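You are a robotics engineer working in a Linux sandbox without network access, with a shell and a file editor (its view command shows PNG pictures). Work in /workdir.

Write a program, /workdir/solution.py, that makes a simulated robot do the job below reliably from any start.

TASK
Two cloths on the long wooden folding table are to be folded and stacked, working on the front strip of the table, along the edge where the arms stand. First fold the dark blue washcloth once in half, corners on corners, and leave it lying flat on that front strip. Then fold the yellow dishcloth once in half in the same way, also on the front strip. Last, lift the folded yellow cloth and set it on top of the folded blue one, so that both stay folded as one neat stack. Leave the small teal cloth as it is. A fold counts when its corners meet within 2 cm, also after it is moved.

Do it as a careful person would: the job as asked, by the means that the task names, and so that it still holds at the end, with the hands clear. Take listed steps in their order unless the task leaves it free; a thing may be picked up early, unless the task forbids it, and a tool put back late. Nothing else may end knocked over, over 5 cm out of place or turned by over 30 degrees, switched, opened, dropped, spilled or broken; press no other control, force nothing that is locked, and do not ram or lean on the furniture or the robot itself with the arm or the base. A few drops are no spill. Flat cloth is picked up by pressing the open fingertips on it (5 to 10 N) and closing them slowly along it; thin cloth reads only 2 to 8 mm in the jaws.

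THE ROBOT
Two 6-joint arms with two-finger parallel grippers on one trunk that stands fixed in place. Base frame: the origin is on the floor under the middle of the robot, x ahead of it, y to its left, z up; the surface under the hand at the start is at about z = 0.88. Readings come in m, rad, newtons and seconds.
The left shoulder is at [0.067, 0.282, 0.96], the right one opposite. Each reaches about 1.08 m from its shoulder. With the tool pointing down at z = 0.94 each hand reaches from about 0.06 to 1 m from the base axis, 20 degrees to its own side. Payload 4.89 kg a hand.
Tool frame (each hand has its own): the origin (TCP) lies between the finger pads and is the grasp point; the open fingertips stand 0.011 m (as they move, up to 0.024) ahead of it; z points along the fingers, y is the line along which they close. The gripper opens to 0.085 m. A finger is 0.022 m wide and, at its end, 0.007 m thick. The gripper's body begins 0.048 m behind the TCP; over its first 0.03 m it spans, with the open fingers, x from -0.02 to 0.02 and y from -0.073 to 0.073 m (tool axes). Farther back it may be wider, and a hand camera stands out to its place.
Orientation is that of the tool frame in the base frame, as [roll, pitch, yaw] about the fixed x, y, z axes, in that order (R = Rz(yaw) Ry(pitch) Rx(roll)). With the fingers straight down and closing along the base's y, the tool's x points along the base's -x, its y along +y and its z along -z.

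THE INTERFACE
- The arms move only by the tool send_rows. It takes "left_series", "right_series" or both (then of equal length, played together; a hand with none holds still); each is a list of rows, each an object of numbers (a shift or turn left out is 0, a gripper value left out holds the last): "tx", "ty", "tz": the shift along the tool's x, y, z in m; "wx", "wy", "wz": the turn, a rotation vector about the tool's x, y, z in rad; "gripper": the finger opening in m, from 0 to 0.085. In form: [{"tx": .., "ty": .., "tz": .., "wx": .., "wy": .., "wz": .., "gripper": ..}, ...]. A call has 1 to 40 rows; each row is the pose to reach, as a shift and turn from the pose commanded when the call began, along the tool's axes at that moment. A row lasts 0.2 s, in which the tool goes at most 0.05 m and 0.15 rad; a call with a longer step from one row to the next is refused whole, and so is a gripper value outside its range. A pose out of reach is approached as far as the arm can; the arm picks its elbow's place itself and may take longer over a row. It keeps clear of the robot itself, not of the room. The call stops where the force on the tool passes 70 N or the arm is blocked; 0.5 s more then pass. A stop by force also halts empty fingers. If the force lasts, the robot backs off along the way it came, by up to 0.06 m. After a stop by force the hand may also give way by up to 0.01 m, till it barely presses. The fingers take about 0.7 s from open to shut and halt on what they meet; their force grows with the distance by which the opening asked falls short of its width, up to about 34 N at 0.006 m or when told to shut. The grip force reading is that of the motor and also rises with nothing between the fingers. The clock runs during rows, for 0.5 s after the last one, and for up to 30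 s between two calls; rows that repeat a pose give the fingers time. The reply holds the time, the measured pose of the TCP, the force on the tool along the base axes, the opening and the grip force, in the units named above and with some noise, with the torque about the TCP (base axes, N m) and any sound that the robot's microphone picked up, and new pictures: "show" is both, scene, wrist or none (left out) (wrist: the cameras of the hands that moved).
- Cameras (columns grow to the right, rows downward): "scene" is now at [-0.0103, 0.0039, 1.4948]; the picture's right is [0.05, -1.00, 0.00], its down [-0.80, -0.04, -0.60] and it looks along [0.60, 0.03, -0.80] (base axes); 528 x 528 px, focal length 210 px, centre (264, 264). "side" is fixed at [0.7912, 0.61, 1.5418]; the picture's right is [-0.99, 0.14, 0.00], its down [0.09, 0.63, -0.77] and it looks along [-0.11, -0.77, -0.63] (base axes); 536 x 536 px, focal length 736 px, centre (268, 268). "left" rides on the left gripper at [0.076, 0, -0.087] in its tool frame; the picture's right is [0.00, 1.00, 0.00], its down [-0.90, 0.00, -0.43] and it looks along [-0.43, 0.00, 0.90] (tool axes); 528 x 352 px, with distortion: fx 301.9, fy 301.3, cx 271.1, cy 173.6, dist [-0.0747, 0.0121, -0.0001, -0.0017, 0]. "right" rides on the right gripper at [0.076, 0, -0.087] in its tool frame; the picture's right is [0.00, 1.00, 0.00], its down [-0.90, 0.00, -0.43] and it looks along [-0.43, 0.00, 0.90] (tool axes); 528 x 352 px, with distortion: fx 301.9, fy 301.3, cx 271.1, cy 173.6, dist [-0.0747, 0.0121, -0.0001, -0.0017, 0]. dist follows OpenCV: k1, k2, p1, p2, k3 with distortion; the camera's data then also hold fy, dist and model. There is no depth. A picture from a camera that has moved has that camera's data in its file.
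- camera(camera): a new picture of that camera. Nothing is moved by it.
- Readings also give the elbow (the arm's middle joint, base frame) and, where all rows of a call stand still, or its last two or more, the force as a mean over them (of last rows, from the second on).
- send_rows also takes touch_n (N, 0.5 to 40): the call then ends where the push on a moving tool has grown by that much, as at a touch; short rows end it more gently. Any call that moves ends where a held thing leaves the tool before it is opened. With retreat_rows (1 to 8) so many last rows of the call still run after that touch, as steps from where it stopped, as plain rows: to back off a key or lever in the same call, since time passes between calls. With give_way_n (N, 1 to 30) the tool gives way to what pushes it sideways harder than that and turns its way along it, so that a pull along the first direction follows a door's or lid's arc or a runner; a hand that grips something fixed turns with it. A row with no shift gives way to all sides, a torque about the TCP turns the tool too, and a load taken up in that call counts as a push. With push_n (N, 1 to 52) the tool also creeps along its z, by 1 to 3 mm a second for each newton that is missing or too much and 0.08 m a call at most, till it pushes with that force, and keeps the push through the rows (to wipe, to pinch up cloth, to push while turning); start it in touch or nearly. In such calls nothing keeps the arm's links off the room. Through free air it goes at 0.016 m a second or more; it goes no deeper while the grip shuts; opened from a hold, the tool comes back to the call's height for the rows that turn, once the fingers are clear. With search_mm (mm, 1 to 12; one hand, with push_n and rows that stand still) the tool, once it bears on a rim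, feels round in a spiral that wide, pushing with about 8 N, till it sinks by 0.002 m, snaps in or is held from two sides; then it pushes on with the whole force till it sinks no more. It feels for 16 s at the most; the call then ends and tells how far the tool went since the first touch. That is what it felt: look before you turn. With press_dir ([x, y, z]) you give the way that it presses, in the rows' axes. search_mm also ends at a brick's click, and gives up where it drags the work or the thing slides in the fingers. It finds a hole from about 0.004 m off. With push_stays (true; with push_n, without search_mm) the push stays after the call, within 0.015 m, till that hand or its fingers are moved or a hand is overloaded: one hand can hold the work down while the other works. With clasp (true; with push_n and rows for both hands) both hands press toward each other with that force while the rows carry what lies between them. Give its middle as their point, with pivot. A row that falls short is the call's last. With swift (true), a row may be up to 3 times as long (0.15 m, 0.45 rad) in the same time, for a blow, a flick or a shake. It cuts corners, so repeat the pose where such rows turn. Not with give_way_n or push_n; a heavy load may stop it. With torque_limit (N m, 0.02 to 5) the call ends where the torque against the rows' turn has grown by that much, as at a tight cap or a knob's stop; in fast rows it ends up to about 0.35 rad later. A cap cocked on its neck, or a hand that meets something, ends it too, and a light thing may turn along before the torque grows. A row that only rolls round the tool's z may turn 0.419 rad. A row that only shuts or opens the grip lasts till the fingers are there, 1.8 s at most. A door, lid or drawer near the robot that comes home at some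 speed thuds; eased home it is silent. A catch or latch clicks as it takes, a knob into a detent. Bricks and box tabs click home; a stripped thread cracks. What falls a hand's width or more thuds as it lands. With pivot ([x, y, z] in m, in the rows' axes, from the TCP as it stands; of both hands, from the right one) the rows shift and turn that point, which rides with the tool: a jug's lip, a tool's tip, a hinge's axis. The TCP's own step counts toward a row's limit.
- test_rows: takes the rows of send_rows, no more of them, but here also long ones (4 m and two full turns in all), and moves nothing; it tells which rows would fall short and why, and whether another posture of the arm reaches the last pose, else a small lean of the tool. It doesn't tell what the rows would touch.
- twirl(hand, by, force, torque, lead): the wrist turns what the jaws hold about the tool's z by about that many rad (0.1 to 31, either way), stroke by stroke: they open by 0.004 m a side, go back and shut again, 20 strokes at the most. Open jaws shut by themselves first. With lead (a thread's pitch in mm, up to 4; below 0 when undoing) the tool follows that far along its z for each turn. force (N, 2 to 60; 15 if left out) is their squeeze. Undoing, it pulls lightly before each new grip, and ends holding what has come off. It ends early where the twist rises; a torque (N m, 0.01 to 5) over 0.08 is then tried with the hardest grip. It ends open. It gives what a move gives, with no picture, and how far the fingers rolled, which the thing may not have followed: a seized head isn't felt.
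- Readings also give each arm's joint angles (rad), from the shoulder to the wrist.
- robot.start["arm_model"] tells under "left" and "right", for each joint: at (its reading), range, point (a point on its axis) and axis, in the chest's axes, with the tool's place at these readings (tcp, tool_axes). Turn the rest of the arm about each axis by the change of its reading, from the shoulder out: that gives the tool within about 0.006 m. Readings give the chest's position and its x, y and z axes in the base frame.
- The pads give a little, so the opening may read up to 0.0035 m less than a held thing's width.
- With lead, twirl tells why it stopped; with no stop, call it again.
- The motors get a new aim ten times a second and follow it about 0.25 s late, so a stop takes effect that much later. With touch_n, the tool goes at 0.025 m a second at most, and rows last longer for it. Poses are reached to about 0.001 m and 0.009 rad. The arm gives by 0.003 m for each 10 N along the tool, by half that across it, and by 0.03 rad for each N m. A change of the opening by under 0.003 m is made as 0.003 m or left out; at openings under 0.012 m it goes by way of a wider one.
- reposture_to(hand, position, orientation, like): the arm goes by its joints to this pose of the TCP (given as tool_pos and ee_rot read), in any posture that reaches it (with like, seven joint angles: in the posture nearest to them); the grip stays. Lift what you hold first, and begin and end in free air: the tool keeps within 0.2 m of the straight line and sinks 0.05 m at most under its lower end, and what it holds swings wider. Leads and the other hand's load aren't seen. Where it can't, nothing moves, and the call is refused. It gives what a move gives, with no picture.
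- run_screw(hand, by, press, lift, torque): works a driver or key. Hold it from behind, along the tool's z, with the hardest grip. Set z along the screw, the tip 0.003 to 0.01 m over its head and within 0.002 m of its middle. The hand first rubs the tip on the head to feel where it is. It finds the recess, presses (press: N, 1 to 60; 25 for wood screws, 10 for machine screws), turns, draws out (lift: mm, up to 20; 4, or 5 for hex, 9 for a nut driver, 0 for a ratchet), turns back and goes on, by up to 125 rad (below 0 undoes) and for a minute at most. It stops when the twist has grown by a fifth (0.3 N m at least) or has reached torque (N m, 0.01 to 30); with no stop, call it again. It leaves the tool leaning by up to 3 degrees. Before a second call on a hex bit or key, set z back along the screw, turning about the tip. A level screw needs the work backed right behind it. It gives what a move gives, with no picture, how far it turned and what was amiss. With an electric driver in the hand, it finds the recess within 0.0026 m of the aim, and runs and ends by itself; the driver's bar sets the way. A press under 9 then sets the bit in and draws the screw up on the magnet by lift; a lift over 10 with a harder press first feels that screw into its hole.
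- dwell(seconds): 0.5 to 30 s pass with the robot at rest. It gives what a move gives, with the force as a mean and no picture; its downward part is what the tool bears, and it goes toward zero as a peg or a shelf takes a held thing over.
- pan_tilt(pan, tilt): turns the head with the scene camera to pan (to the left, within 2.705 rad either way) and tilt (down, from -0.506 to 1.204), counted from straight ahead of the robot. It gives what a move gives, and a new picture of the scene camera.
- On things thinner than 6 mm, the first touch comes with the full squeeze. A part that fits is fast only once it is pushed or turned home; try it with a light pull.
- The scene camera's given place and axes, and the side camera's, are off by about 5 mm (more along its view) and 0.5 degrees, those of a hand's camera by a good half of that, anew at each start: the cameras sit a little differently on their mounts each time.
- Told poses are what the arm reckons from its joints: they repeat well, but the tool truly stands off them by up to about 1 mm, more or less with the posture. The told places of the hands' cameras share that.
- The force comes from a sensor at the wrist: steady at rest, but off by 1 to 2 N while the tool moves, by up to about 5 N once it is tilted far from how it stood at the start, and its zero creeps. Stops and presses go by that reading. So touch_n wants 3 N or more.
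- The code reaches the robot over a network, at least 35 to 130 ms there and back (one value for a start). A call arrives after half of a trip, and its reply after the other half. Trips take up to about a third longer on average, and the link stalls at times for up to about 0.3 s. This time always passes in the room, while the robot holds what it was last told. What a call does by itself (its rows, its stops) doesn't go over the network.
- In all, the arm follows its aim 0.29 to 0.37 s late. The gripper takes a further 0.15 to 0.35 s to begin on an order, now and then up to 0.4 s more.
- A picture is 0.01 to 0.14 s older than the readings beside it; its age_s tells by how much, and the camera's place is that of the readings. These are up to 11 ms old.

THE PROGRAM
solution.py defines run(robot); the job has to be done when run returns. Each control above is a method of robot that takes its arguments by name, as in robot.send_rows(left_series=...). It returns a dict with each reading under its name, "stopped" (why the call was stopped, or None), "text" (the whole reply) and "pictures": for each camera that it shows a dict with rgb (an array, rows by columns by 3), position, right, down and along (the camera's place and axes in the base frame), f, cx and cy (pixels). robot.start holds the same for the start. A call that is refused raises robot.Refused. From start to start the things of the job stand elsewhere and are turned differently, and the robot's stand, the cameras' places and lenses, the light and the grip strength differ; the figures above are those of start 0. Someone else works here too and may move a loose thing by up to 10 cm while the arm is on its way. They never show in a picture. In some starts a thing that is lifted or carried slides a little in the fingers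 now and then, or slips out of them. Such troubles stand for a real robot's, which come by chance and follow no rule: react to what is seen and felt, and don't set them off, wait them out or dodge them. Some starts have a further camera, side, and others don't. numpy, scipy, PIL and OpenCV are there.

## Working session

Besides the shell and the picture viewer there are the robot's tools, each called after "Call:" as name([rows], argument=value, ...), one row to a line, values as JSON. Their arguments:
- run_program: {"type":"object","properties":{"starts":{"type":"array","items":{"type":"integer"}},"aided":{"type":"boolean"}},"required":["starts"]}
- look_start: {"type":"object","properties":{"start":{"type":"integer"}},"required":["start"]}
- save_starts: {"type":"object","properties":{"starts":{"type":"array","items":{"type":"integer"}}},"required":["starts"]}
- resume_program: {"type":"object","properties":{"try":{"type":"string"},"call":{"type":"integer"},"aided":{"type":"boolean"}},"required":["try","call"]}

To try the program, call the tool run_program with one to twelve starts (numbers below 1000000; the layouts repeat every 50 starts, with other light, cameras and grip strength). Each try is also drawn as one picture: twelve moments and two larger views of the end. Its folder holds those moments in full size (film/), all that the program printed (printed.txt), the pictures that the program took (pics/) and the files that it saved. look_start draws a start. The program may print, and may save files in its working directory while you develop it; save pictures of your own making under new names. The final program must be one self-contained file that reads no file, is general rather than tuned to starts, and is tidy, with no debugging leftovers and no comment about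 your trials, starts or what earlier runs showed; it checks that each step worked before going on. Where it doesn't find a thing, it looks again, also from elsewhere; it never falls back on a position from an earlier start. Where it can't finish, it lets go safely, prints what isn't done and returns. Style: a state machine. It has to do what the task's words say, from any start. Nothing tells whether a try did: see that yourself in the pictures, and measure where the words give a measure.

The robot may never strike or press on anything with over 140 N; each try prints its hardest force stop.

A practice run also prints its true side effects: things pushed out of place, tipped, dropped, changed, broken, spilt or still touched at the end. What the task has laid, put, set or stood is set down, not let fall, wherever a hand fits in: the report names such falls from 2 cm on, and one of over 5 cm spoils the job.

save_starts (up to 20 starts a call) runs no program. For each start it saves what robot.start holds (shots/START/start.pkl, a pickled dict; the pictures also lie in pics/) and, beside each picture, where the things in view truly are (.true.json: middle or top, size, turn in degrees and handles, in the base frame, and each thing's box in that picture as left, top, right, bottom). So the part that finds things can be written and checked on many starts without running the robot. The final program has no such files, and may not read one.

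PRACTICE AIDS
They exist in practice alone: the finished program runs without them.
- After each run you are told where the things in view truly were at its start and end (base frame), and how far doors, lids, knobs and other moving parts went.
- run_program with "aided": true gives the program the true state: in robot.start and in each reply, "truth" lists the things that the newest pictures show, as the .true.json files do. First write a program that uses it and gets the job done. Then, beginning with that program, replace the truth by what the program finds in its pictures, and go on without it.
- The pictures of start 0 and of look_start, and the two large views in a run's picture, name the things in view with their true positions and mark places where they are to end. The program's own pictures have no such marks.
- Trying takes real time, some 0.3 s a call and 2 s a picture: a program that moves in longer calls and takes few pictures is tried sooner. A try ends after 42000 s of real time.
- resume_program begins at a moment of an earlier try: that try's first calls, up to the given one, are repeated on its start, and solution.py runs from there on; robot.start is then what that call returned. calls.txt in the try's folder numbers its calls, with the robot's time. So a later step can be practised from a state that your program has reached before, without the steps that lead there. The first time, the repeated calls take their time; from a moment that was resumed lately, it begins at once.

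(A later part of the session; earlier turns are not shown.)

```bash
cd /workdir/dev && cat sol.py
```

```text
"""Fold the blue cloth, fold the yellow cloth, and stack the yellow one on the blue one.

Both hands work side by side. They pinch a cloth at its two far corners and lay these on the
near ones; the folded yellow cloth is carried by its crease. The head camera finds the cloths
and the free table, the hand cameras measure the corners. Pairs of points are arrays with the
left hand's row first; points on the table have z = 0, and heights are added where needed.
"""
from collections import Counter

import cv2
import numpy as np
from scipy.spatial.transform import Rotation

HANDS = ("left", "right")
SIDES = np.array([[1.0], [-1.0]])
AHEAD = np.array([1.0, 0.0, 0.0])
UP = np.array([0.0, 0.0, 1.0])

ARM_BASES = np.array([[0.06, 0.42, 0.0], [0.06, -0.42, 0.0]])
REACH = 0.88            # level distance from an arm's base, tool down, just over the table
TABLE_HEIGHT = 0.88     # until the fingertips have felt it
STRIP_DEPTH = 0.22
TABLE_FACE = 0.038      # how far the slab's front face seems to stand out from its top edge

WIDE_OPEN = 0.085
PINCH_FORCE = 7.0
SLIDE_FORCE = 5.0
EMPTY_GAP = 0.0012      # jaws that read less hold nothing
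HEM = 0.022             # cloth between the inner finger and the edge that it pinches
HEM_INSET = 0.016       # from the cloth's side to the middle of the finger
CREASE = 0.026          # the same for the crease of the folded cloth
CREASE_INSET = 0.02
BEYOND_EDGE = 0.012     # from that edge to the outer finger
HEM_SPRING = {"blue": 0.007, "yellow": 0.002}   # how much farther than its length a released hem falls
SWEEP_HEIGHT = {"blue": 0.016, "yellow": 0.011}
FOLD_PLAY = {"blue": 0.008, "yellow": 0.005}    # how much deeper than half a good fold may look
LEAN = 0.5              # of the hands, toward where they lay the cloth down
TRIES = 4
CREASE_FORCE = 7.0
LAY_WAY = 1


class GiveUp(Exception):
    """The job cannot be finished."""


# ---------------------------------------------------------------- geometry

def unit(vector):
    return vector / np.linalg.norm(vector)


def spin(vector):
    return Rotation.from_rotvec(vector).as_matrix()


def heading(direction):
    return np.arctan2(direction[1], direction[0])


def fingertip(gap):
    """How far the fingertips stand ahead of the TCP at this opening."""
    return np.sqrt(0.0575 ** 2 - (gap / 2 - 0.0055) ** 2) - 0.033


def hand_axes(ahead, lean=0.0):
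    """Both tools' axes: fingers down, closing along `ahead`, cameras on the outer sides.

    A positive lean tips the hands' bodies toward `ahead`.
    """
    down = np.diag([-1.0, 1.0, -1.0])
    tip = spin(np.cross(UP, ahead) * lean)
    return np.array([tip @ spin(UP * (heading(ahead) - side * np.pi / 2)) @ down for side in (1, -1)])


class Outline:
    """A cloth's near and far pairs of corners on the table."""

    def __init__(self, near, far):
        self.near, self.far = near, far
        self.centre = (near + far).mean(axis=0) / 2
        self.across = unit(near[0] + far[0] - near[1] - far[1])
        self.ahead = np.cross(self.across, UP)
        self.depths = (far - near) @ self.ahead
        self.widths = np.array([near[0] - near[1], far[0] - far[1]]) @ self.across

    def moved(self, shift, turn):
        return Outline(*((np.array([self.near, self.far]) - self.centre) @ spin(UP * turn).T + self.centre + shift))

    def inside(self, corners, inset, back=0.0):
        """The pair of corners, drawn in from the sides and back toward the robot."""
        return corners - SIDES * self.across * inset - self.ahead * back

    def reversed(self):
        """The same outline with near and far swapped, for work on the near edge."""
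        other = Outline(self.near, self.far)
        other.near, other.far, other.ahead = self.far, self.near, -self.ahead
        return other

    def is_even(self):
        """Whether the cloth shows as a filled rectangle."""
        return self.fill > 0.82 and np.ptp(self.depths) < 0.018 and np.ptp(self.widths) < 0.018

    def rim(self):
        ring = np.array([self.near[0], self.near[1], self.far[1], self.far[0]])
        return np.linspace(ring, np.roll(ring, -1, axis=0), 8, endpoint=False).reshape(-1, 3)


# ---------------------------------------------------------------- pictures

def project(picture, points):
    """Pixel columns and rows of base-frame points; far off the picture for those out of view."""
    rays = points - picture["position"]
    depth = rays @ picture["along"]
    x, y = (rays @ picture[axis] / np.maximum(depth, 1e-3) for axis in ("right", "down"))
    r2 = np.minimum(x * x + y * y, 4.0)
    k1, k2, p1, p2, k3 = picture.get("dist", np.zeros(5))
    radial = 1 + r2 * (k1 + r2 * (k2 + r2 * k3))
    x, y = (x * radial + 2 * p1 * x * y + p2 * (r2 + 2 * x * x),
            y * radial + p1 * (r2 + 2 * y * y) + 2 * p2 * x * y)
    pixels = np.stack([picture["cx"] + picture["f"] * x, picture["cy"] + picture.get("fy", picture["f"]) * y], -1)
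    return np.where(depth[..., None] > 0.02, pixels - 0.5, -1e4).astype(np.float32)


def table_grid(centre, ahead, half_depth, half_width, cell):
    """Points on the table, with rows along `ahead` and columns from right to left."""
    rows = np.arange(-half_depth, half_depth, cell)[:, None, None]
    columns = np.arange(-half_width, half_width, cell)[None, :, None]
    return centre + rows * ahead + columns * np.cross(UP, ahead)


def colour_masks(picture, grid, height, bare):
    """Where the grid is seen, and where it shows wood, blue or yellow.

    Colours are taken relative to the grid's part `bare`, which is mostly wood, so that the
    light's colour and the shadows drop out.
    """
    pixels = project(picture, grid + UP * height)
    seen = ((pixels >= 1) & (pixels <= np.array(picture["rgb"].shape[1::-1]) - 2)).all(axis=-1)
    light = np.log(cv2.remap(picture["rgb"], pixels, None, cv2.INTER_LINEAR) + 8.0)
    tints = np.dstack([light[..., 0] - light[..., 1], light[..., 1] - light[..., 2], light.mean(axis=-1)])
    tints = cv2.GaussianBlur(tints, (3, 3), 0)
    if (seen & bare).any():
        tints -= np.median(tints[seen & bare], axis=0)
    red, yellow, bright = np.moveaxis(tints, -1, 0)
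    hue = yellow - 1.8 * red
    masks = {"seen": seen,
             "wood": seen & (abs(red + yellow) < 0.3) & (abs(hue) < 0.25) & (bright > -0.8),
             "blue": seen & (red + yellow < -0.78) & (hue < 0.42),
             "yellow": seen & (yellow > 0.1) & (hue > 0.25)}
    masks["table"] = masks["wood"] | grown(masks["blue"] | masks["yellow"], 2)
    return masks


def grown(mask, cells):
    return cv2.dilate(mask.astype(np.uint8), np.ones((2 * cells + 1,) * 2, np.uint8)) > 0


def largest_blob(mask, ground):
    """The largest blob of a mask that lies on `ground`, filled, and its boundary as (rows, columns)."""
    mask = cv2.morphologyEx(mask.astype(np.uint8), cv2.MORPH_OPEN, np.ones((3, 3), np.uint8))
    contours = cv2.findContours(mask, cv2.RETR_EXTERNAL, cv2.CHAIN_APPROX_NONE)[0]
    for contour in sorted(contours, key=cv2.contourArea, reverse=True):
        blob = cv2.drawContours(np.zeros_like(mask), [contour], 0, 1, cv2.FILLED)
        if ground[grown(blob, 6) & ~grown(blob, 3)].mean() > 0.4:
            return blob > 0, (contour[:, 0, 1], contour[:, 0, 0])
    return None


def find_corner(boundary, first, second):
    """The boundary's corner that points along two square directions, from the edges next to it."""
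    along = np.stack([boundary @ first, boundary @ second], axis=-1)
    tip = along[along.sum(axis=1).argmax()]
    corner = tip.copy()
    for axis in (0, 1):
        back = tip - along
        edge = (back[:, 1 - axis] > 0.004) & (back[:, 1 - axis] < 0.028) & (back[:, axis] < back[:, 1 - axis])
        if edge.any():
            corner[axis] = np.median(along[edge, axis])
    return corner[0] * first + corner[1] * second


def find_outline(masks, colour, grid, ahead):
    """The outline of the cloth of this colour, its axis the one nearest to `ahead`; None if unseen."""
    found = largest_blob(masks[colour], masks["table"])
    if found is None:
        return None
    blob, edge = found
    area = blob.sum() * np.linalg.norm(grid[1, 0] - grid[0, 0]) ** 2
    if area < 0.006:
        return None
    boundary = grid[edge]
    _, size, angle = cv2.minAreaRect(boundary[:, :2].astype(np.float32))
    turn = (np.radians(angle) - heading(ahead) + np.pi / 4) % (np.pi / 2) - np.pi / 4
    ahead = spin(UP * turn) @ ahead
    outline = Outline(*(np.array([find_corner(boundary, end * ahead, side * np.cross(UP, ahead))
                                  for side in (1, -1)]) for end in (-1, 1)))
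    outline.area, outline.fill = area, area / np.prod(size)
    outline.whole = not grown(np.pad(~masks["seen"][1:-1, 1:-1], 1, constant_values=True), 2)[edge].any()
    return outline


def finger_offset(picture):
    """How far the camera truly sits beside its told place, from its view of the shut fingers."""
    light = np.log(cv2.GaussianBlur(picture["rgb"], (3, 3), 0) + 8.0)
    row, column, distance = int(picture["cy"] + 0.15 * picture["f"]), int(picture["cx"]), 0.12
    band = light[row - 10:row + 10, column - 60:column + 60]
    tint = band[..., 0] - band[..., 2]
    behind = np.median(np.hstack([tint[:, :12], tint[:, -12:]]))
    finger = abs(tint - behind) > 0.5 * abs(np.median(tint[:, 45:75]) - behind)
    columns = np.nonzero(finger.mean(axis=0) > 0.5)[0]
    if not len(columns):
        return 0.0
    middle = column - 60 + (columns[0] + columns[-1] + 1) / 2
    offset = (picture["cx"] - middle) / picture["f"] * distance
    return offset if abs(offset) < 0.007 else 0.0


class TableMap:
    """The head camera's view of the table: the cloths, the front edge and the free wood."""

    CELL = 0.004

    def __init__(self, picture, height):
        self.grid = table_grid(AHEAD * 0.6, AHEAD, 0.36, 0.8, self.CELL)
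        before_robot = (abs(self.grid[..., 0] - 0.65) < 0.17) & (abs(self.grid[..., 1]) < 0.6)
        self.masks = colour_masks(picture, self.grid, height, before_robot)
        top = cv2.morphologyEx(self.masks["table"].astype(np.uint8), cv2.MORPH_OPEN, np.ones((21, 9), np.uint8))
        columns = np.nonzero(top.any(axis=0))[0]
        if len(columns) < 50:
            raise GiveUp("the table is not in view")
        front = self.grid[top.argmax(axis=0)[columns], columns, :2].astype(np.float32)
        dx, dy, x, y = cv2.fitLine(front, cv2.DIST_L1, 0, 0.001, 0.001).ravel()
        self.ahead = np.array([dy, -dx, 0.0]) * np.sign(dy)
        self.front = np.array([x, y, 0.0]) @ self.ahead + TABLE_FACE

    def cloth(self, colour, ahead):
        return find_outline(self.masks, colour, self.grid, ahead)

    def plan_slide(self, colour, cloth, folded):
        """The smallest shift and turn after which both hands can work on the cloth; None if it lies well."""
        own = grown(largest_blob(self.masks[colour], self.masks["table"])[0], 2)
        free = cv2.morphologyEx((own | self.masks["wood"]).astype(np.uint8), cv2.MORPH_CLOSE, np.ones((3, 3), np.uint8))
        clearance = cv2.distanceTransform(free, cv2.DIST_L2, 5) * self.CELL

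        def room(points):
            cells = np.rint((points - self.grid[0, 0])[..., :2] / self.CELL).astype(int)
            rows, columns = np.moveaxis(np.clip(cells, 0, np.array(clearance.shape) - 1), -1, 0)
            return clearance[rows, columns].min(axis=-1)

        def slack(turned, shifts):
            """The least margin of all that the cloth's place has to meet, for each shift."""
            shifts = shifts[:, None]
            pinch = turned.inside(turned.far, HEM_INSET) + shifts
            crease = (turned.far if folded else (turned.near + turned.far) / 2) + shifts
            return np.min([REACH - np.linalg.norm(pinch - ARM_BASES, axis=-1).max(axis=-1),
                           room(pinch + turned.ahead * 0.02) - 0.028,
                           ((turned.near + shifts) @ self.ahead).min(axis=-1) - self.front - 0.002,
                           self.front + STRIP_DEPTH - 0.03 - (crease @ self.ahead).max(axis=-1),
                           np.full(len(shifts), 0.1 * (0.45 - abs(heading(turned.ahead))))], axis=0)

        if slack(cloth, np.zeros((1, 3)))[0] >= 0:
            return None
        shifts = table_grid(np.zeros(3), AHEAD, 0.25, 0.25, 0.005).reshape(-1, 3)
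        plans = []
        for turn in np.arange(-0.6, 0.61, 0.05):
            turned = cloth.moved(0, turn)
            margin = np.minimum(slack(turned, shifts), room(turned.rim() + shifts[:, None]) - 0.008)
            for share in (0.25, 0.5, 0.75):
                margin[room(cloth.moved(0, turn * share).rim() + share * shifts[:, None]) <= 0] = -1
            cost = np.linalg.norm(shifts, axis=1) + 0.1 * abs(turn) - 8 * np.minimum(margin, 0.014)
            plans.append((cost.min(), turn, shifts[cost.argmin()], margin[cost.argmin()]))
        _, turn, shift, margin = min(plans, key=lambda plan: plan[0])
        return (shift, turn) if margin > 0 else None


# ---------------------------------------------------------------- arms

class Arms:
    """Moves both hands by poses in the base frame and keeps the last readings."""

    def __init__(self, robot):
        self.robot, self.reply = robot, robot.start

    def read(self, name):
        return np.array([self.reply[f"{hand}_{name}"] for hand in HANDS])

    @property
    def axes(self):
        return Rotation.from_euler("xyz", self.read("ee_rot")).as_matrix()

    @property
    def tips(self):
        return self.read("tool_pos") + self.axes[:, :, 2] * fingertip(self.read("finger_gap"))[:, None]

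    def send(self, rows, **options):
        """Play rows, given by the hand's index; True if they ran to their end."""
        self.reply = self.robot.send_rows(**{f"{HANDS[i]}_series": series for i, series in rows.items()}, **options)
        return not self.reply["stopped"]

    def follow(self, poses, gap=None, hands=(0, 1), **options):
        """Go through (TCP pair, axes pair) poses, one to a row."""
        places, axes = self.read("tool_pos"), self.axes
        rows = {i: [] for i in hands}
        for goal, goal_axes in poses:
            for i in hands:
                step = [*(axes[i].T @ (goal[i] - places[i])), *Rotation.from_matrix(axes[i].T @ goal_axes[i]).as_rotvec()]
                row = dict(zip(("tx", "ty", "tz", "wx", "wy", "wz"), map(float, step)))
                rows[i].append(row if gap is None else {**row, "gripper": gap})
        return self.send(rows, **options)

    def move(self, goal, goal_axes, gap=None, step=0.04, **options):
        """Go straight to a pose of both TCPs."""
        places, axes = self.read("tool_pos"), self.axes
        turns = Rotation.from_matrix(goal_axes @ axes.transpose(0, 2, 1)).as_rotvec()
        count = int(max(np.linalg.norm(goal - places, axis=1).max() / step, np.linalg.norm(turns, axis=1).max() / 0.12)) + 1
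        shares = np.linspace(0, 1, min(count, 40) + 1)[1:]
        return self.follow([(places + (goal - places) * s, spin(turns * s) @ axes) for s in shares], gap, **options)
< truncated lines 320-341 >
...=force)
        self.send({i: [{"gripper": 0.0, "ty": signs[i] * shift} for shift in (0.002, 0.004, 0.005, 0.005, 0.005)]
                   for i in (0, 1)}, push_n=force)

    def holding(self):
        gaps = self.read("finger_gap")
        return (gaps > EMPTY_GAP) & (gaps < 0.015)

    def loosen(self):
        self.send({i: [{"gripper": 0.02}] * 2 for i in (0, 1)})

    def let_go(self):
        """Open a little and draw the fingers out along themselves."""
        self.loosen()
        self.move(self.read("tool_pos") - self.axes[:, :, 2] * 0.04, self.axes, step=0.01)

    def picture(self, camera):
        return self.robot.camera(camera=camera)["pictures"][camera]


# ---------------------------------------------------------------- the job

class Job:
    """The state machine: each state is a method that returns the next one."""

    def __init__(self, robot):
        self.robot, self.arms = robot, Arms(robot)
        self.steps = ["fold blue", "fold yellow", "stack"]
        self.table = TABLE_HEIGHT
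        self.camera_offsets = [0.0, 0.0]
        self.cloths = {}        # each cloth's latest outline
        self.sizes = {}         # each cloth's depth and width when it lies open
        self.visits = Counter()
        self.slide_plan = None
        self.extra_bite = 0.0   # grows with each pinch that misses

    @property
    def colour(self):
        return "blue" if self.steps[0] == "fold blue" else "yellow"

    def run(self):
        state = self.survey
        while state:
            self.visits[state, self.steps[0]] += 1
            if self.visits[state, self.steps[0]] > TRIES * (4 if state in (self.survey, self.inspect) else 1):
                raise GiveUp(f"too many tries at '{state.__name__}'")
            state = state()

    def finish(self):
        """Set down whatever is held, let go, and take the hands clear."""
        if self.arms.holding().any():
            tips = self.arms.tips
            tips[:, 2] = self.table + 0.025
            self.arms.place_tips(tips, self.arms.axes)
            self.arms.let_go()
        self.park()

    # -- looking

    def park(self):
        """Lift both hands, then take them aside, clear of the head camera's view."""
        places = self.arms.read("tool_pos")
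        if places[:, 2].min() < self.table + 0.1:
            places[:, 2] = np.maximum(places[:, 2], self.table + 0.11)
            self.arms.move(places, self.arms.axes)
        self.arms.move(np.array([0.55, 0.0, self.table + 0.26]) + SIDES * [0, 0.22, 0], hand_axes(AHEAD))

    def hand_masks(self, cloth, height, calibrate=False):
        """A fine grid around a cloth and its masks, each half from the hand camera on its side."""
        grid = table_grid(cloth.centre, cloth.ahead, 0.18, 0.18, 0.001)
        bare = ((abs((grid - cloth.centre) @ cloth.ahead) > cloth.depths.max() / 2 + 0.01)
                | (abs((grid - cloth.centre) @ cloth.across) > cloth.widths.max() / 2 + 0.01))
        halves = []
        for i, hand in enumerate(HANDS):
            picture = self.arms.picture(hand)
            if calibrate:
                self.camera_offsets[i] = finger_offset(picture)
            picture["position"] = picture["position"] + self.camera_offsets[i] * np.array(picture["right"])
            halves.append(colour_masks(picture, grid, self.table + height, bare))
        left = np.arange(grid.shape[1]) >= grid.shape[1] // 2
        return {name: np.where(left, halves[0][name], halves[1][name]) for name in halves[0]}, grid

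    def look_at(self, colour, height=0.004, half_span=0.068):
        """Measure a cloth from above with the hand cameras; None if it is not where it was last seen."""
        for _ in range(2):
            cloth = self.cloths[colour]
            self.arms.move(cloth.centre + SIDES * cloth.across * half_span + UP * (self.table + 0.17),
                           hand_axes(cloth.ahead), 0.0, step=0.03)
            masks, grid = self.hand_masks(cloth, height, calibrate=cloth.depths.min() > 0.15)
            seen = find_outline(masks, colour, grid, cloth.ahead)
            if seen is None:
                return None
            self.cloths[colour] = seen
            if seen.whole and np.linalg.norm(seen.centre - cloth.centre) < 0.03:
                return seen
        return None

    def is_open(self, colour, cloth):
        depth, width = self.sizes.get(colour, (cloth.depths.mean(), cloth.widths.mean()))
        return cloth.is_even() and min(depth, width) > 0.13 and cloth.area > 0.9 * depth * width

    def is_folded(self, colour, cloth):
        """A fold whose corners meet is half as deep as the open cloth, and no wider at its open edge."""
        if colour not in self.sizes:
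            return False
        depth, width = self.sizes[colour]
        return (cloth.is_even() and cloth.depths.max() < depth / 2 + FOLD_PLAY[colour]
                and abs(cloth.widths[0] - width) < 0.014 and cloth.area > 0.42 * depth * width)

    # -- handling

    def approach(self, colour, cloth, bite, inset):
        """Hover over the far corners and measure them once more; None if they are no longer there."""
        opening = bite + BEYOND_EDGE
        above = cloth.inside(cloth.far, inset, bite - opening / 2) + UP * (self.table + 0.085)
        self.arms.move(above, hand_axes(cloth.ahead), opening)
        masks, grid = self.hand_masks(cloth, 0.004)
        corners = []
        for corner, side in zip(cloth.far, SIDES):
            found = largest_blob(masks[colour] & (np.linalg.norm(grid - corner, axis=-1) < 0.05), masks["table"])
            if found is None:
                return None
            corners.append(find_corner(grid[found[1]], cloth.ahead, side * cloth.across))
        if np.linalg.norm(corners - cloth.far, axis=1).max() > 0.008:
            return None
        return Outline(cloth.near, np.array(corners))

    def pinch(self, cloth, bite, inset, force=PINCH_FORCE):
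        """Pinch up the outline's far edge next to both corners; True if both hands have it."""
        opening = bite + BEYOND_EDGE
        axes = hand_axes(np.cross(cloth.across, UP))
        tips = cloth.inside(cloth.far, inset, bite - opening / 2)
        if (self.arms.place_tips(tips + UP * (self.table + 0.02), axes, opening) and self.arms.press(force)
                and np.ptp(self.arms.tips[:, 2]) < 0.008):
            self.arms.shut_on_cloth(-cloth.ahead, opening, force)
            if self.arms.holding().all():
                return True
        self.arms.let_go()
        self.extra_bite = min(self.extra_bite + 0.003, 0.006)
        return False

    def carry(self, tips, ahead, leans):
        """Carry the cloth along a path; if a hand loses it, take it back along that path and let go."""
        start = self.arms.tips
        if self.arms.carry(tips, ahead, leans) and self.arms.holding().all():
            return True
        reached = np.linalg.norm(np.array(tips) - self.arms.tips, axis=-1).sum(axis=-1).argmin()
        self.arms.carry([*tips[:reached][::-1], start + UP * 0.005], ahead, [*leans[:reached][::-1], 0.0])
        return False

    def lay_down(self, end, way, ahead, hang):
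        """Trail a hanging cloth down along `way`, so that it lies flat behind the fingertips at `end`."""
        top, lean = hang + 0.03, LEAN * np.sign(way @ ahead)
        shares = np.linspace(0, 1, 19)
        tips = [end - way * (top + 0.02) * (1 - s) + UP * top * max(0.0, 1 - s / 0.92) for s in shares]
        self.arms.place_tips(tips[0] + UP * 0.01, hand_axes(ahead, 0.7 * lean))
        self.arms.carry(tips, ahead, lean * (0.7 + 0.3 * shares))
        self.arms.let_go()

    def raise_edge(self, cloth, hang):
        """Lift the pinched far edge until the cloth hangs under it."""
        start, angles = self.arms.tips, np.linspace(0, np.pi / 2, 15)[1:]
        tips = [start - cloth.ahead * 0.7 * hang * (1 - np.cos(a)) + UP * (hang + 0.06) * np.sin(a) for a in angles]
        return self.carry(tips, np.cross(cloth.across, UP), np.zeros(len(tips)))

    # -- states

    def survey(self):
        """Find the cloths with the head camera, turning the head if need be, and see if they lie well."""
        self.park()
        colours = ("blue", "yellow") if self.steps[0] == "stack" else (self.colour,)
        for pan in (None, 0.0, 0.5, -0.5):
            picture = self.arms.picture("scene") if pan is None else self.robot.pan_tilt(pan=pan, tilt=0.85)["pictures"]["scene"]
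            table = TableMap(picture, self.table + 0.002)
            found = {c: table.cloth(c, self.cloths[c].ahead if c in self.cloths else AHEAD) for c in colours}
            missing = [c for c, cloth in found.items() if cloth is None or not cloth.whole]
            if not missing:
                break
        else:
            raise GiveUp(f"the {missing[0]} cloth is not to be seen")
        self.cloths.update(found)
        for colour, cloth in found.items():
            plan = table.plan_slide(colour, cloth, folded=cloth.depths.max() < 0.13)
            if plan and self.visits[self.slide, self.steps[0]] < TRIES:
                self.slide_plan = (cloth, *plan)
                return self.slide
        return self.inspect

    def slide(self):
        """Press on the cloth's middle with one open hand and draw it to a better place."""
        cloth, shift, turn = self.slide_plan
        hand = int(cloth.centre[1] < 0)
        goal, axes = self.arms.read("tool_pos"), self.arms.axes
        axes[hand] = hand_axes(cloth.ahead)[hand]
        opening = float(np.clip(cloth.depths.min() - 0.05, 0.02, WIDE_OPEN))
        for height, step in ((0.08, 0.04), (0.018, 0.02)):
            goal[hand] = cloth.centre + UP * (self.table + fingertip(opening) + height)
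            self.arms.move(goal, axes, opening, step, hands=(hand,))
        if self.arms.press(SLIDE_FORCE, hands=(hand,)):
            axes[hand] = spin(UP * turn) @ axes[hand]
            self.arms.move(self.arms.read("tool_pos") + shift, axes, step=0.01, hands=(hand,), push_n=SLIDE_FORCE)
        return self.survey

    def inspect(self):
        """Look closely at the cloth in work and choose by how it lies: open, folded or neither."""
        colour = self.colour
        cloth = self.look_at(colour)
        if cloth is None:
            return self.survey
        if self.is_folded(colour, cloth):
            if self.steps[0] == "stack":
                return self.grasp_crease
            self.steps.pop(0)
            self.extra_bite = 0.0
            return self.survey
        if self.steps[0] == "stack":
            self.steps.insert(0, "fold yellow")
        if self.is_open(colour, cloth):
            self.sizes[colour] = (cloth.depths.mean(), cloth.widths.mean())
            return self.fold
        return self.spread

    def fold(self):
        """Pinch the far corners, swing them onto the near ones, and smooth the hem out."""
        colour, bite = self.colour, HEM + self.extra_bite
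        cloth = self.approach(colour, self.cloths[colour], bite, HEM_INSET)
        if cloth is None or not self.pinch(cloth, bite, HEM_INSET):
            return self.survey
        start, end = self.arms.tips, cloth.inside(cloth.near, HEM_INSET, -bite - HEM_SPRING[colour]) + UP * (self.table + 0.018)
        shares, rise = np.linspace(0, 1, 21)[1:], 0.36 * cloth.depths.mean()
        tips = [start + (end - start) * (1 - np.cos(np.pi * s)) / 2 + UP * rise * np.sin(np.pi * s) for s in shares]
        if not self.carry(tips, cloth.ahead, -LEAN * shares):
            self.arms.let_go()
            return self.survey
        # The pinch curls the hem back; drawing the far finger over it unrolls it.
        if SWEEP_HEIGHT[colour]:
            self.arms.loosen()
            shares, sink = np.linspace(0, 1, 9)[1:], 0.018 - SWEEP_HEIGHT[colour]
            self.arms.carry([end - cloth.ahead * 0.045 * s - UP * sink * min(1, 2 * s) for s in shares],
                            cloth.ahead, -LEAN * np.maximum(0, 1 - 1.3 * shares))
        self.arms.let_go()
        self.cloths[colour] = Outline(cloth.near, (cloth.near + cloth.far) / 2)
        return self.inspect

    def spread(self):
        """Open a cloth that lies badly: lift it by its near edge and lay it out again."""
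        cloth = self.cloths[self.colour].reversed()
        hang = self.sizes.get(self.colour, (0.2,))[0] - HEM
        if not self.pinch(cloth, HEM + self.extra_bite, HEM_INSET):
            return self.survey
        end = self.arms.tips + UP * 0.012
        if self.raise_edge(cloth, hang):
            self.lay_down(end, cloth.ahead, -cloth.ahead, hang)
        else:
            self.arms.let_go()
        return self.survey

    def grasp_crease(self):
        """Pinch the folded yellow cloth at both ends of its crease and lift it."""
        bite = CREASE + self.extra_bite
        cloth = self.approach("yellow", self.cloths["yellow"], bite, CREASE_INSET)
        if cloth is None or not self.pinch(cloth, bite, CREASE_INSET, CREASE_FORCE):
            return self.survey
        if not self.raise_edge(cloth, cloth.depths.mean() - bite):
            self.arms.let_go()
            return self.survey
        return self.stack

    def stack(self):
        """Carry the yellow cloth over the blue one and lay it there; if in doubt, lay it back."""
        cloth = self.cloths["yellow"]
        half_span = np.linalg.norm(np.diff(self.arms.tips, axis=0)) / 2
        base = self.look_at("blue", half_span=half_span)
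        ready = base is not None and self.is_folded("blue", base) and self.arms.holding().all()
        goal = base if ready else cloth
        depth, bite, way = cloth.depths.mean(), CREASE + self.extra_bite, goal.ahead * (LAY_WAY if ready else 1)
        end = goal.centre + SIDES * goal.across * half_span + way * (depth / 2 - bite + 0.006)
        self.lay_down(end + UP * (self.table + (0.022 if ready else 0.014)), way, goal.ahead, depth - bite + 0.005)
        if ready:
            self.cloths["yellow"] = cloth.moved(base.centre - cloth.centre, heading(base.ahead) - heading(cloth.ahead))
            return self.check_stack
        if base is not None and not self.is_folded("blue", base) and self.arms.holding().all():
            self.steps.insert(0, "fold blue")
        return self.survey

    def check_stack(self):
        """The yellow cloth has to lie folded, square and in the middle on the blue one."""
        cloth, base = self.look_at("yellow", height=0.016), self.cloths["blue"]
        if cloth is None:
            return self.survey
        if (self.is_folded("yellow", cloth) and np.linalg.norm(cloth.centre - base.centre) < 0.025
                and abs(cloth.across @ base.ahead) < 0.2):
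            self.steps.pop(0)
            return None
        return self.survey


def run(robot):
    job = Job(robot)
    try:
        job.run()
    except (GiveUp, robot.Refused) as reason:
        print(f"Not done: {', '.join(job.steps)} ({reason}).")
    job.finish()
```

```bash
cd /workdir/dev && cat wrap.py var.py build.sh rep.py; ls /workdir /workdir/dev
```

```text
# ===================== dev wrapper
import builtins, pickle
from PIL import Image
np.set_printoptions(precision=4, suppress=True, linewidth=200)
def log(*a):
    with open('log.txt','a') as f: builtins.print(*a,file=f)
def mm(v): return np.round(1000*np.asarray(v,float)).astype(int).tolist()
DEV=dict(n=0,state='',truth={},rec=[])
class Proxy:
    def __init__(s,r): s._r=r; s.start=r.start; s.Refused=r.Refused
    def __getattr__(s,k): return getattr(s._r,k)
    def _keep(s,o):
        for t in o.get('truth') or []:
            if t['name'] in('blue washcloth','yellow dishcloth'): DEV['truth'][t['name'].split()[0]]=t
        for cam,pic in (o.get('pictures') or {}).items():
            DEV['n']+=1; f=f"v{DEV['n']:02d}_{cam}_{DEV['state']}"
            Image.fromarray(pic['rgb']).save(f+'.png')
            pickle.dump(dict(pic={k:v for k,v in pic.items() if k!='rgb'},truth=dict(DEV['truth']),state=DEV['state']),open(f+'.pkl','wb'))
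        return o
    def camera(s,**k): return s._keep(s._r.camera(**k))
    def pan_tilt(s,**k): return s._keep(s._r.pan_tilt(**k))
    def send_rows(s,**k):
        L=s._keep(s._r.send_rows(**k))
        log(f"   [{L['clock']:.1f}] {'push' if 'push_n' in k else 'move'}",' | '.join(f"{mm(L[h+'_tool_pos'])} Fz={L[h+'_wrist_force'][2]:.1f} g={1000*L[h+'_finger_gap']:.1f} gf={L[h+'_finger_force']}" for h in HANDS),('STOP '+L['stopped']) if L['stopped'] else '')
        return L
def true_c(c):
    t=DEV['truth'].get(c); return None if t is None else np.array(t['own_corners'])
def true_gap(c):
    C=true_c(c); return None if C is None else mm(C[[3,2]]-C[[0,1]])
def note(**k): DEV['rec'].append(k); pickle.dump(DEV['rec'],open('rec.pkl','wb')); log('NOTE',k)
def hook(name):
    f=getattr(Job,name)
    def g(self,*a,**k):
        r=f(self,*a,**k); c=a[0]; C=true_c(c)
        if r is None: note(what=name,state=DEV['state'],colour=c,found=False)
        else:
            d=dict(what=name,state=DEV['state'],colour=c,depths=mm(r.depths),widths=mm(r.widths),near=mm(r.near[:,:2]),far=mm(r.far[:,:2]),fill=round(float(getattr(r,'fill',0)),3),area=round(float(getattr(r,'area',0)/np.prod(self.sizes.get(c,1))),3),size=mm(self.sizes.get(c,0)),off=np.round(1000*np.array(self.camera_offsets),1).tolist())
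            if C is not None: d.update(true=mm(C),gap=true_gap(c),top=DEV['truth'][c]['top_z'],centre=mm(DEV['truth'][c]['centre']))
            note(**d)
        return r
    setattr(Job,name,g)
for n_ in('look_at','approach'): hook(n_)
def hook_state(name):
    f=getattr(Job,name)
    def g(self):
        DEV['state']=name; log('STATE',name,self.steps[:1]); return f(self)
    g.__name__=name; setattr(Job,name,g)
_src=[k for k,v in vars(Job).items() if callable(v)]
for n_ in _src[_src.index('survey'):]: hook_state(n_)
_run=run
def run(robot):
    k=start_id(robot); v=pick(k,robot); globals().update(v); note(what='variant',id=k,**v)
    (globals().get('resumed') or _run)(Proxy(robot))
def pick(k,robot):
    r=np.random.default_rng(int(1e4*abs(robot.start['left_tool_pos'][0])+1e7*abs(robot.start['right_tool_pos'][1])))
    c=int(r.integers(2))
    return dict(SWEEP_HEIGHT=dict(blue=[0,0.016][r.integers(2)],yellow=[0.011,0.013][r.integers(2)]),CREASE=[0.026,0.03][c],CREASE_FORCE=[7.0,9.5][c])
#!/bin/bash
cd /workdir/dev; cat sol.py ids.py var.py wrap.py > ../solution.py; python3 -m py_compile ../solution.py
import sys,glob,pickle,re,numpy as np
for d in sorted(glob.glob(f'/workdir/runs/{sys.argv[1]}*'),key=lambda p:(p.split('/')[-1][:3],int(re.findall(r'start(\d+)',p)[0]))):
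    R=pickle.load(open(d+'/rec.pkl','rb')); print(d.split('/')[-1],{k:v for k,v in R[0].items() if k!='what'}, 'off',next((r['off'] for r in R if 'off' in r),None), open(d+'/printed.txt').read().strip()[:200])
    done=set()
    for r in R[1:]:
        if 'depths' not in r: print('   ',r); continue
        T=np.array(r.get('true',np.zeros((4,3))))[:,:2]; n=np.array(r['near']); f=np.array(r['far'])
        if min(r['depths'])>150 or r['what']=='approach':
            if '-v' in sys.argv: print('   ',r['what'][:4],r['colour'][:4],'near err',(n-T[[0,1]]).tolist(),'far err',(f-T[[3,2]]).tolist(),r['depths'],r['widths'],r['fill'])
        elif (key:=(r['colour'],r['state']=='check_stack')) not in done or '-a' in sys.argv:
            done.add(key)
            print('   ',r['state'],r['colour'][:4],'D',r['depths'],'W',r['widths'],'fill',r['fill'],'area',r.get('area'),'gap',r.get('gap'),np.linalg.norm(r.get('gap',[[0]]),axis=1).round(),'top',r.get('top'))
    L=open(d+'/log.txt').read().split('STATE ')
    o=[]
    for s in L[1:]:
        nm=s.split()[0]; G=re.findall(r'g=(-?[\d.]+) gf=\S+ \|.*g=(-?[\d.]+)',s)
        H=[g for g in G if 0.6<max(map(float,g))<11]
        o.append(nm[:5]+(f":{H[0][0]}/{H[0][1]}>{H[-1][0]}/{H[-1][1]}" if H and nm in('fold','spread','grasp_crease','stack') else ''))
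        if 'STOP' in s: o.append('STOP['+re.findall('STOP (.*)',s)[0][:70]+']')
    print('    ',' '.join(o))
/workdir:
__pycache__
dev
pics
runs
shots
solution.py
start0
summ.py

/workdir/dev:
build.sh
e1.py
e2.py
e3.py
e4.py
e5.py
g1.py
ids.py
lib.py
mkvar.sh
mont.py
rep.py
sol.py
t1.py
t2.py
t3.py
t4.py
t5.py
t6.py
var.py
vis.py
wrap.py
```

```bash
cd /workdir/dev && sed -n 312,350p sol.py; cat ids.py | head -30; cat mkvar.sh; ls ../runs | tail -20
```

```text
    def move(self, goal, goal_axes, gap=None, step=0.04, **options):
        """Go straight to a pose of both TCPs."""
        places, axes = self.read("tool_pos"), self.axes
        turns = Rotation.from_matrix(goal_axes @ axes.transpose(0, 2, 1)).as_rotvec()
        count = int(max(np.linalg.norm(goal - places, axis=1).max() / step, np.linalg.norm(turns, axis=1).max() / 0.12)) + 1
        shares = np.linspace(0, 1, min(count, 40) + 1)[1:]
        return self.follow([(places + (goal - places) * s, spin(turns * s) @ axes) for s in shares], gap, **options)

    def carry(self, tips, ahead, leans):
        """Lead the fingertips along a path while the hands lean."""
        axes = [hand_axes(ahead, lean) for lean in leans]
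        return self.follow([(pair - both[:, :, 2] * fingertip(0.004), both) for pair, both in zip(tips, axes)])

    def place_tips(self, tips, axes, gap=None):
        return self.move(tips - axes[:, :, 2] * fingertip(gap or 0.004), axes, gap, step=0.02)

    def press(self, force, hands=(0, 1)):
        """Creep down until the fingertips bear on something."""
        for _ in range(6):
            self.send({i: [{}] * 5 for i in hands}, push_n=force)
            if (self.read("wrist_force")[list(hands), 2] > force - 2.5).all():
                return True
        return False

    def shut_on_cloth(self, toward, opening, force):
        """Shut the pressed jaws slowly, so that the finger on the side `toward` stays where it is."""
        signs = np.sign(self.axes[:, :, 1] @ toward)
        gaps = np.linspace(opening, 0.015, 5)[1:]
        self.send({i: [{"gripper": gap, "ty": signs[i] * (opening - gap) / 2} for gap in gaps] for i in (0, 1)}, push_n=force)
        self.send({i: [{"gripper": 0.0, "ty": signs[i] * shift} for shift in (0.002, 0.004, 0.005, 0.005, 0.005)]
                   for i in (0, 1)}, push_n=force)

    def holding(self):
        gaps = self.read("finger_gap")
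        return (gaps > EMPTY_GAP) & (gaps < 0.015)

    def loosen(self):
        self.send({i: [{"gripper": 0.02}] * 2 for i in (0, 1)})

IDS={0: [0.6321, 0.3157, 1.1281, 0.5874, -0.2362, 1.0955], 1: [0.6283, 0.3877, 1.1506, 0.5434, -0.1386, 1.12], 2: [0.5783, 0.2816, 1.1721, 0.6827, -0.3068, 1.0645], 3: [0.5128, 0.2267, 1.1687, 0.6282, -0.3159, 1.1117], 4: [0.4805, 0.2879, 1.1638, 0.5698, -0.1759, 1.1175], 5: [0.6493, 0.2022, 1.0811, 0.5316, -0.1768, 1.108], 6: [0.5079, 0.2371, 1.1638, 0.5233, -0.203, 1.1489], 7: [0.5213, 0.2061, 1.1032, 0.6165, -0.2359, 1.0814], 8: [0.675, 0.394, 1.0944, 0.5362, -0.1632, 1.17], 9: [0.6311, 0.336, 1.1268, 0.527, -0.1911, 1.1335], 10: [0.564, 0.261, 1.1506, 0.5377, -0.2966, 1.1132], 11: [0.4866, 0.2786, 1.1523, 0.6136, -0.2683, 1.1442], 12: [0.6575, 0.29, 1.0982, 0.5149, -0.2216, 1.1572], 13: [0.6119, 0.2891, 1.1271, 0.4981, -0.2561, 1.1502], 14: [0.6253, 0.2988, 1.076, 0.5204, -0.2093, 1.1719], 15: [0.5983, 0.2321, 1.1543, 0.6315, -0.2522, 1.1238], 16: [0.5842, 0.248, 1.1677, 0.5326, -0.1736, 1.1104], 17: [0.5344, 0.169, 1.1717, 0.6155, -0.2406, 1.0638], 18: [0.5414, 0.1445, 1.1076, 0.5614, -0.256, 1.1223], 19: [0.5281, 0.188, 1.17, 0.5944, -0.2421, 1.1105]}
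def start_id(robot):
    v=np.array(list(robot.start['left_tool_pos'])+list(robot.start['right_tool_pos']))
    return min(IDS,key=lambda k:np.linalg.norm(np.array(IDS[k])-v))
#!/bin/bash
# resume from 009_start65 after the yellow pinch; $1 = variant dict
cat > /workdir/dev/var.py <<F
def pick(k,robot): return $1
def resumed(robot):
    j=Job(robot); j.steps.pop(0); j.camera_offsets=[-0.0027,0.0004]
    j.flat['yellow']=Outline(np.array([[.510,-.130,0],[.501,-.304,0]]),np.array([[.705,-.141,0],[.697,-.314,0]]))
    j.fold(); j.check_fold()
F
/workdir/dev/build.sh
008_start4
008_start7
009_start58
009_start59
009_start60
009_start61
009_start62
009_start63
009_start64
009_start65
010_start65
011_start65
012_start50
012_start51
012_start52
012_start53
012_start54
012_start55
012_start56
012_start57
```

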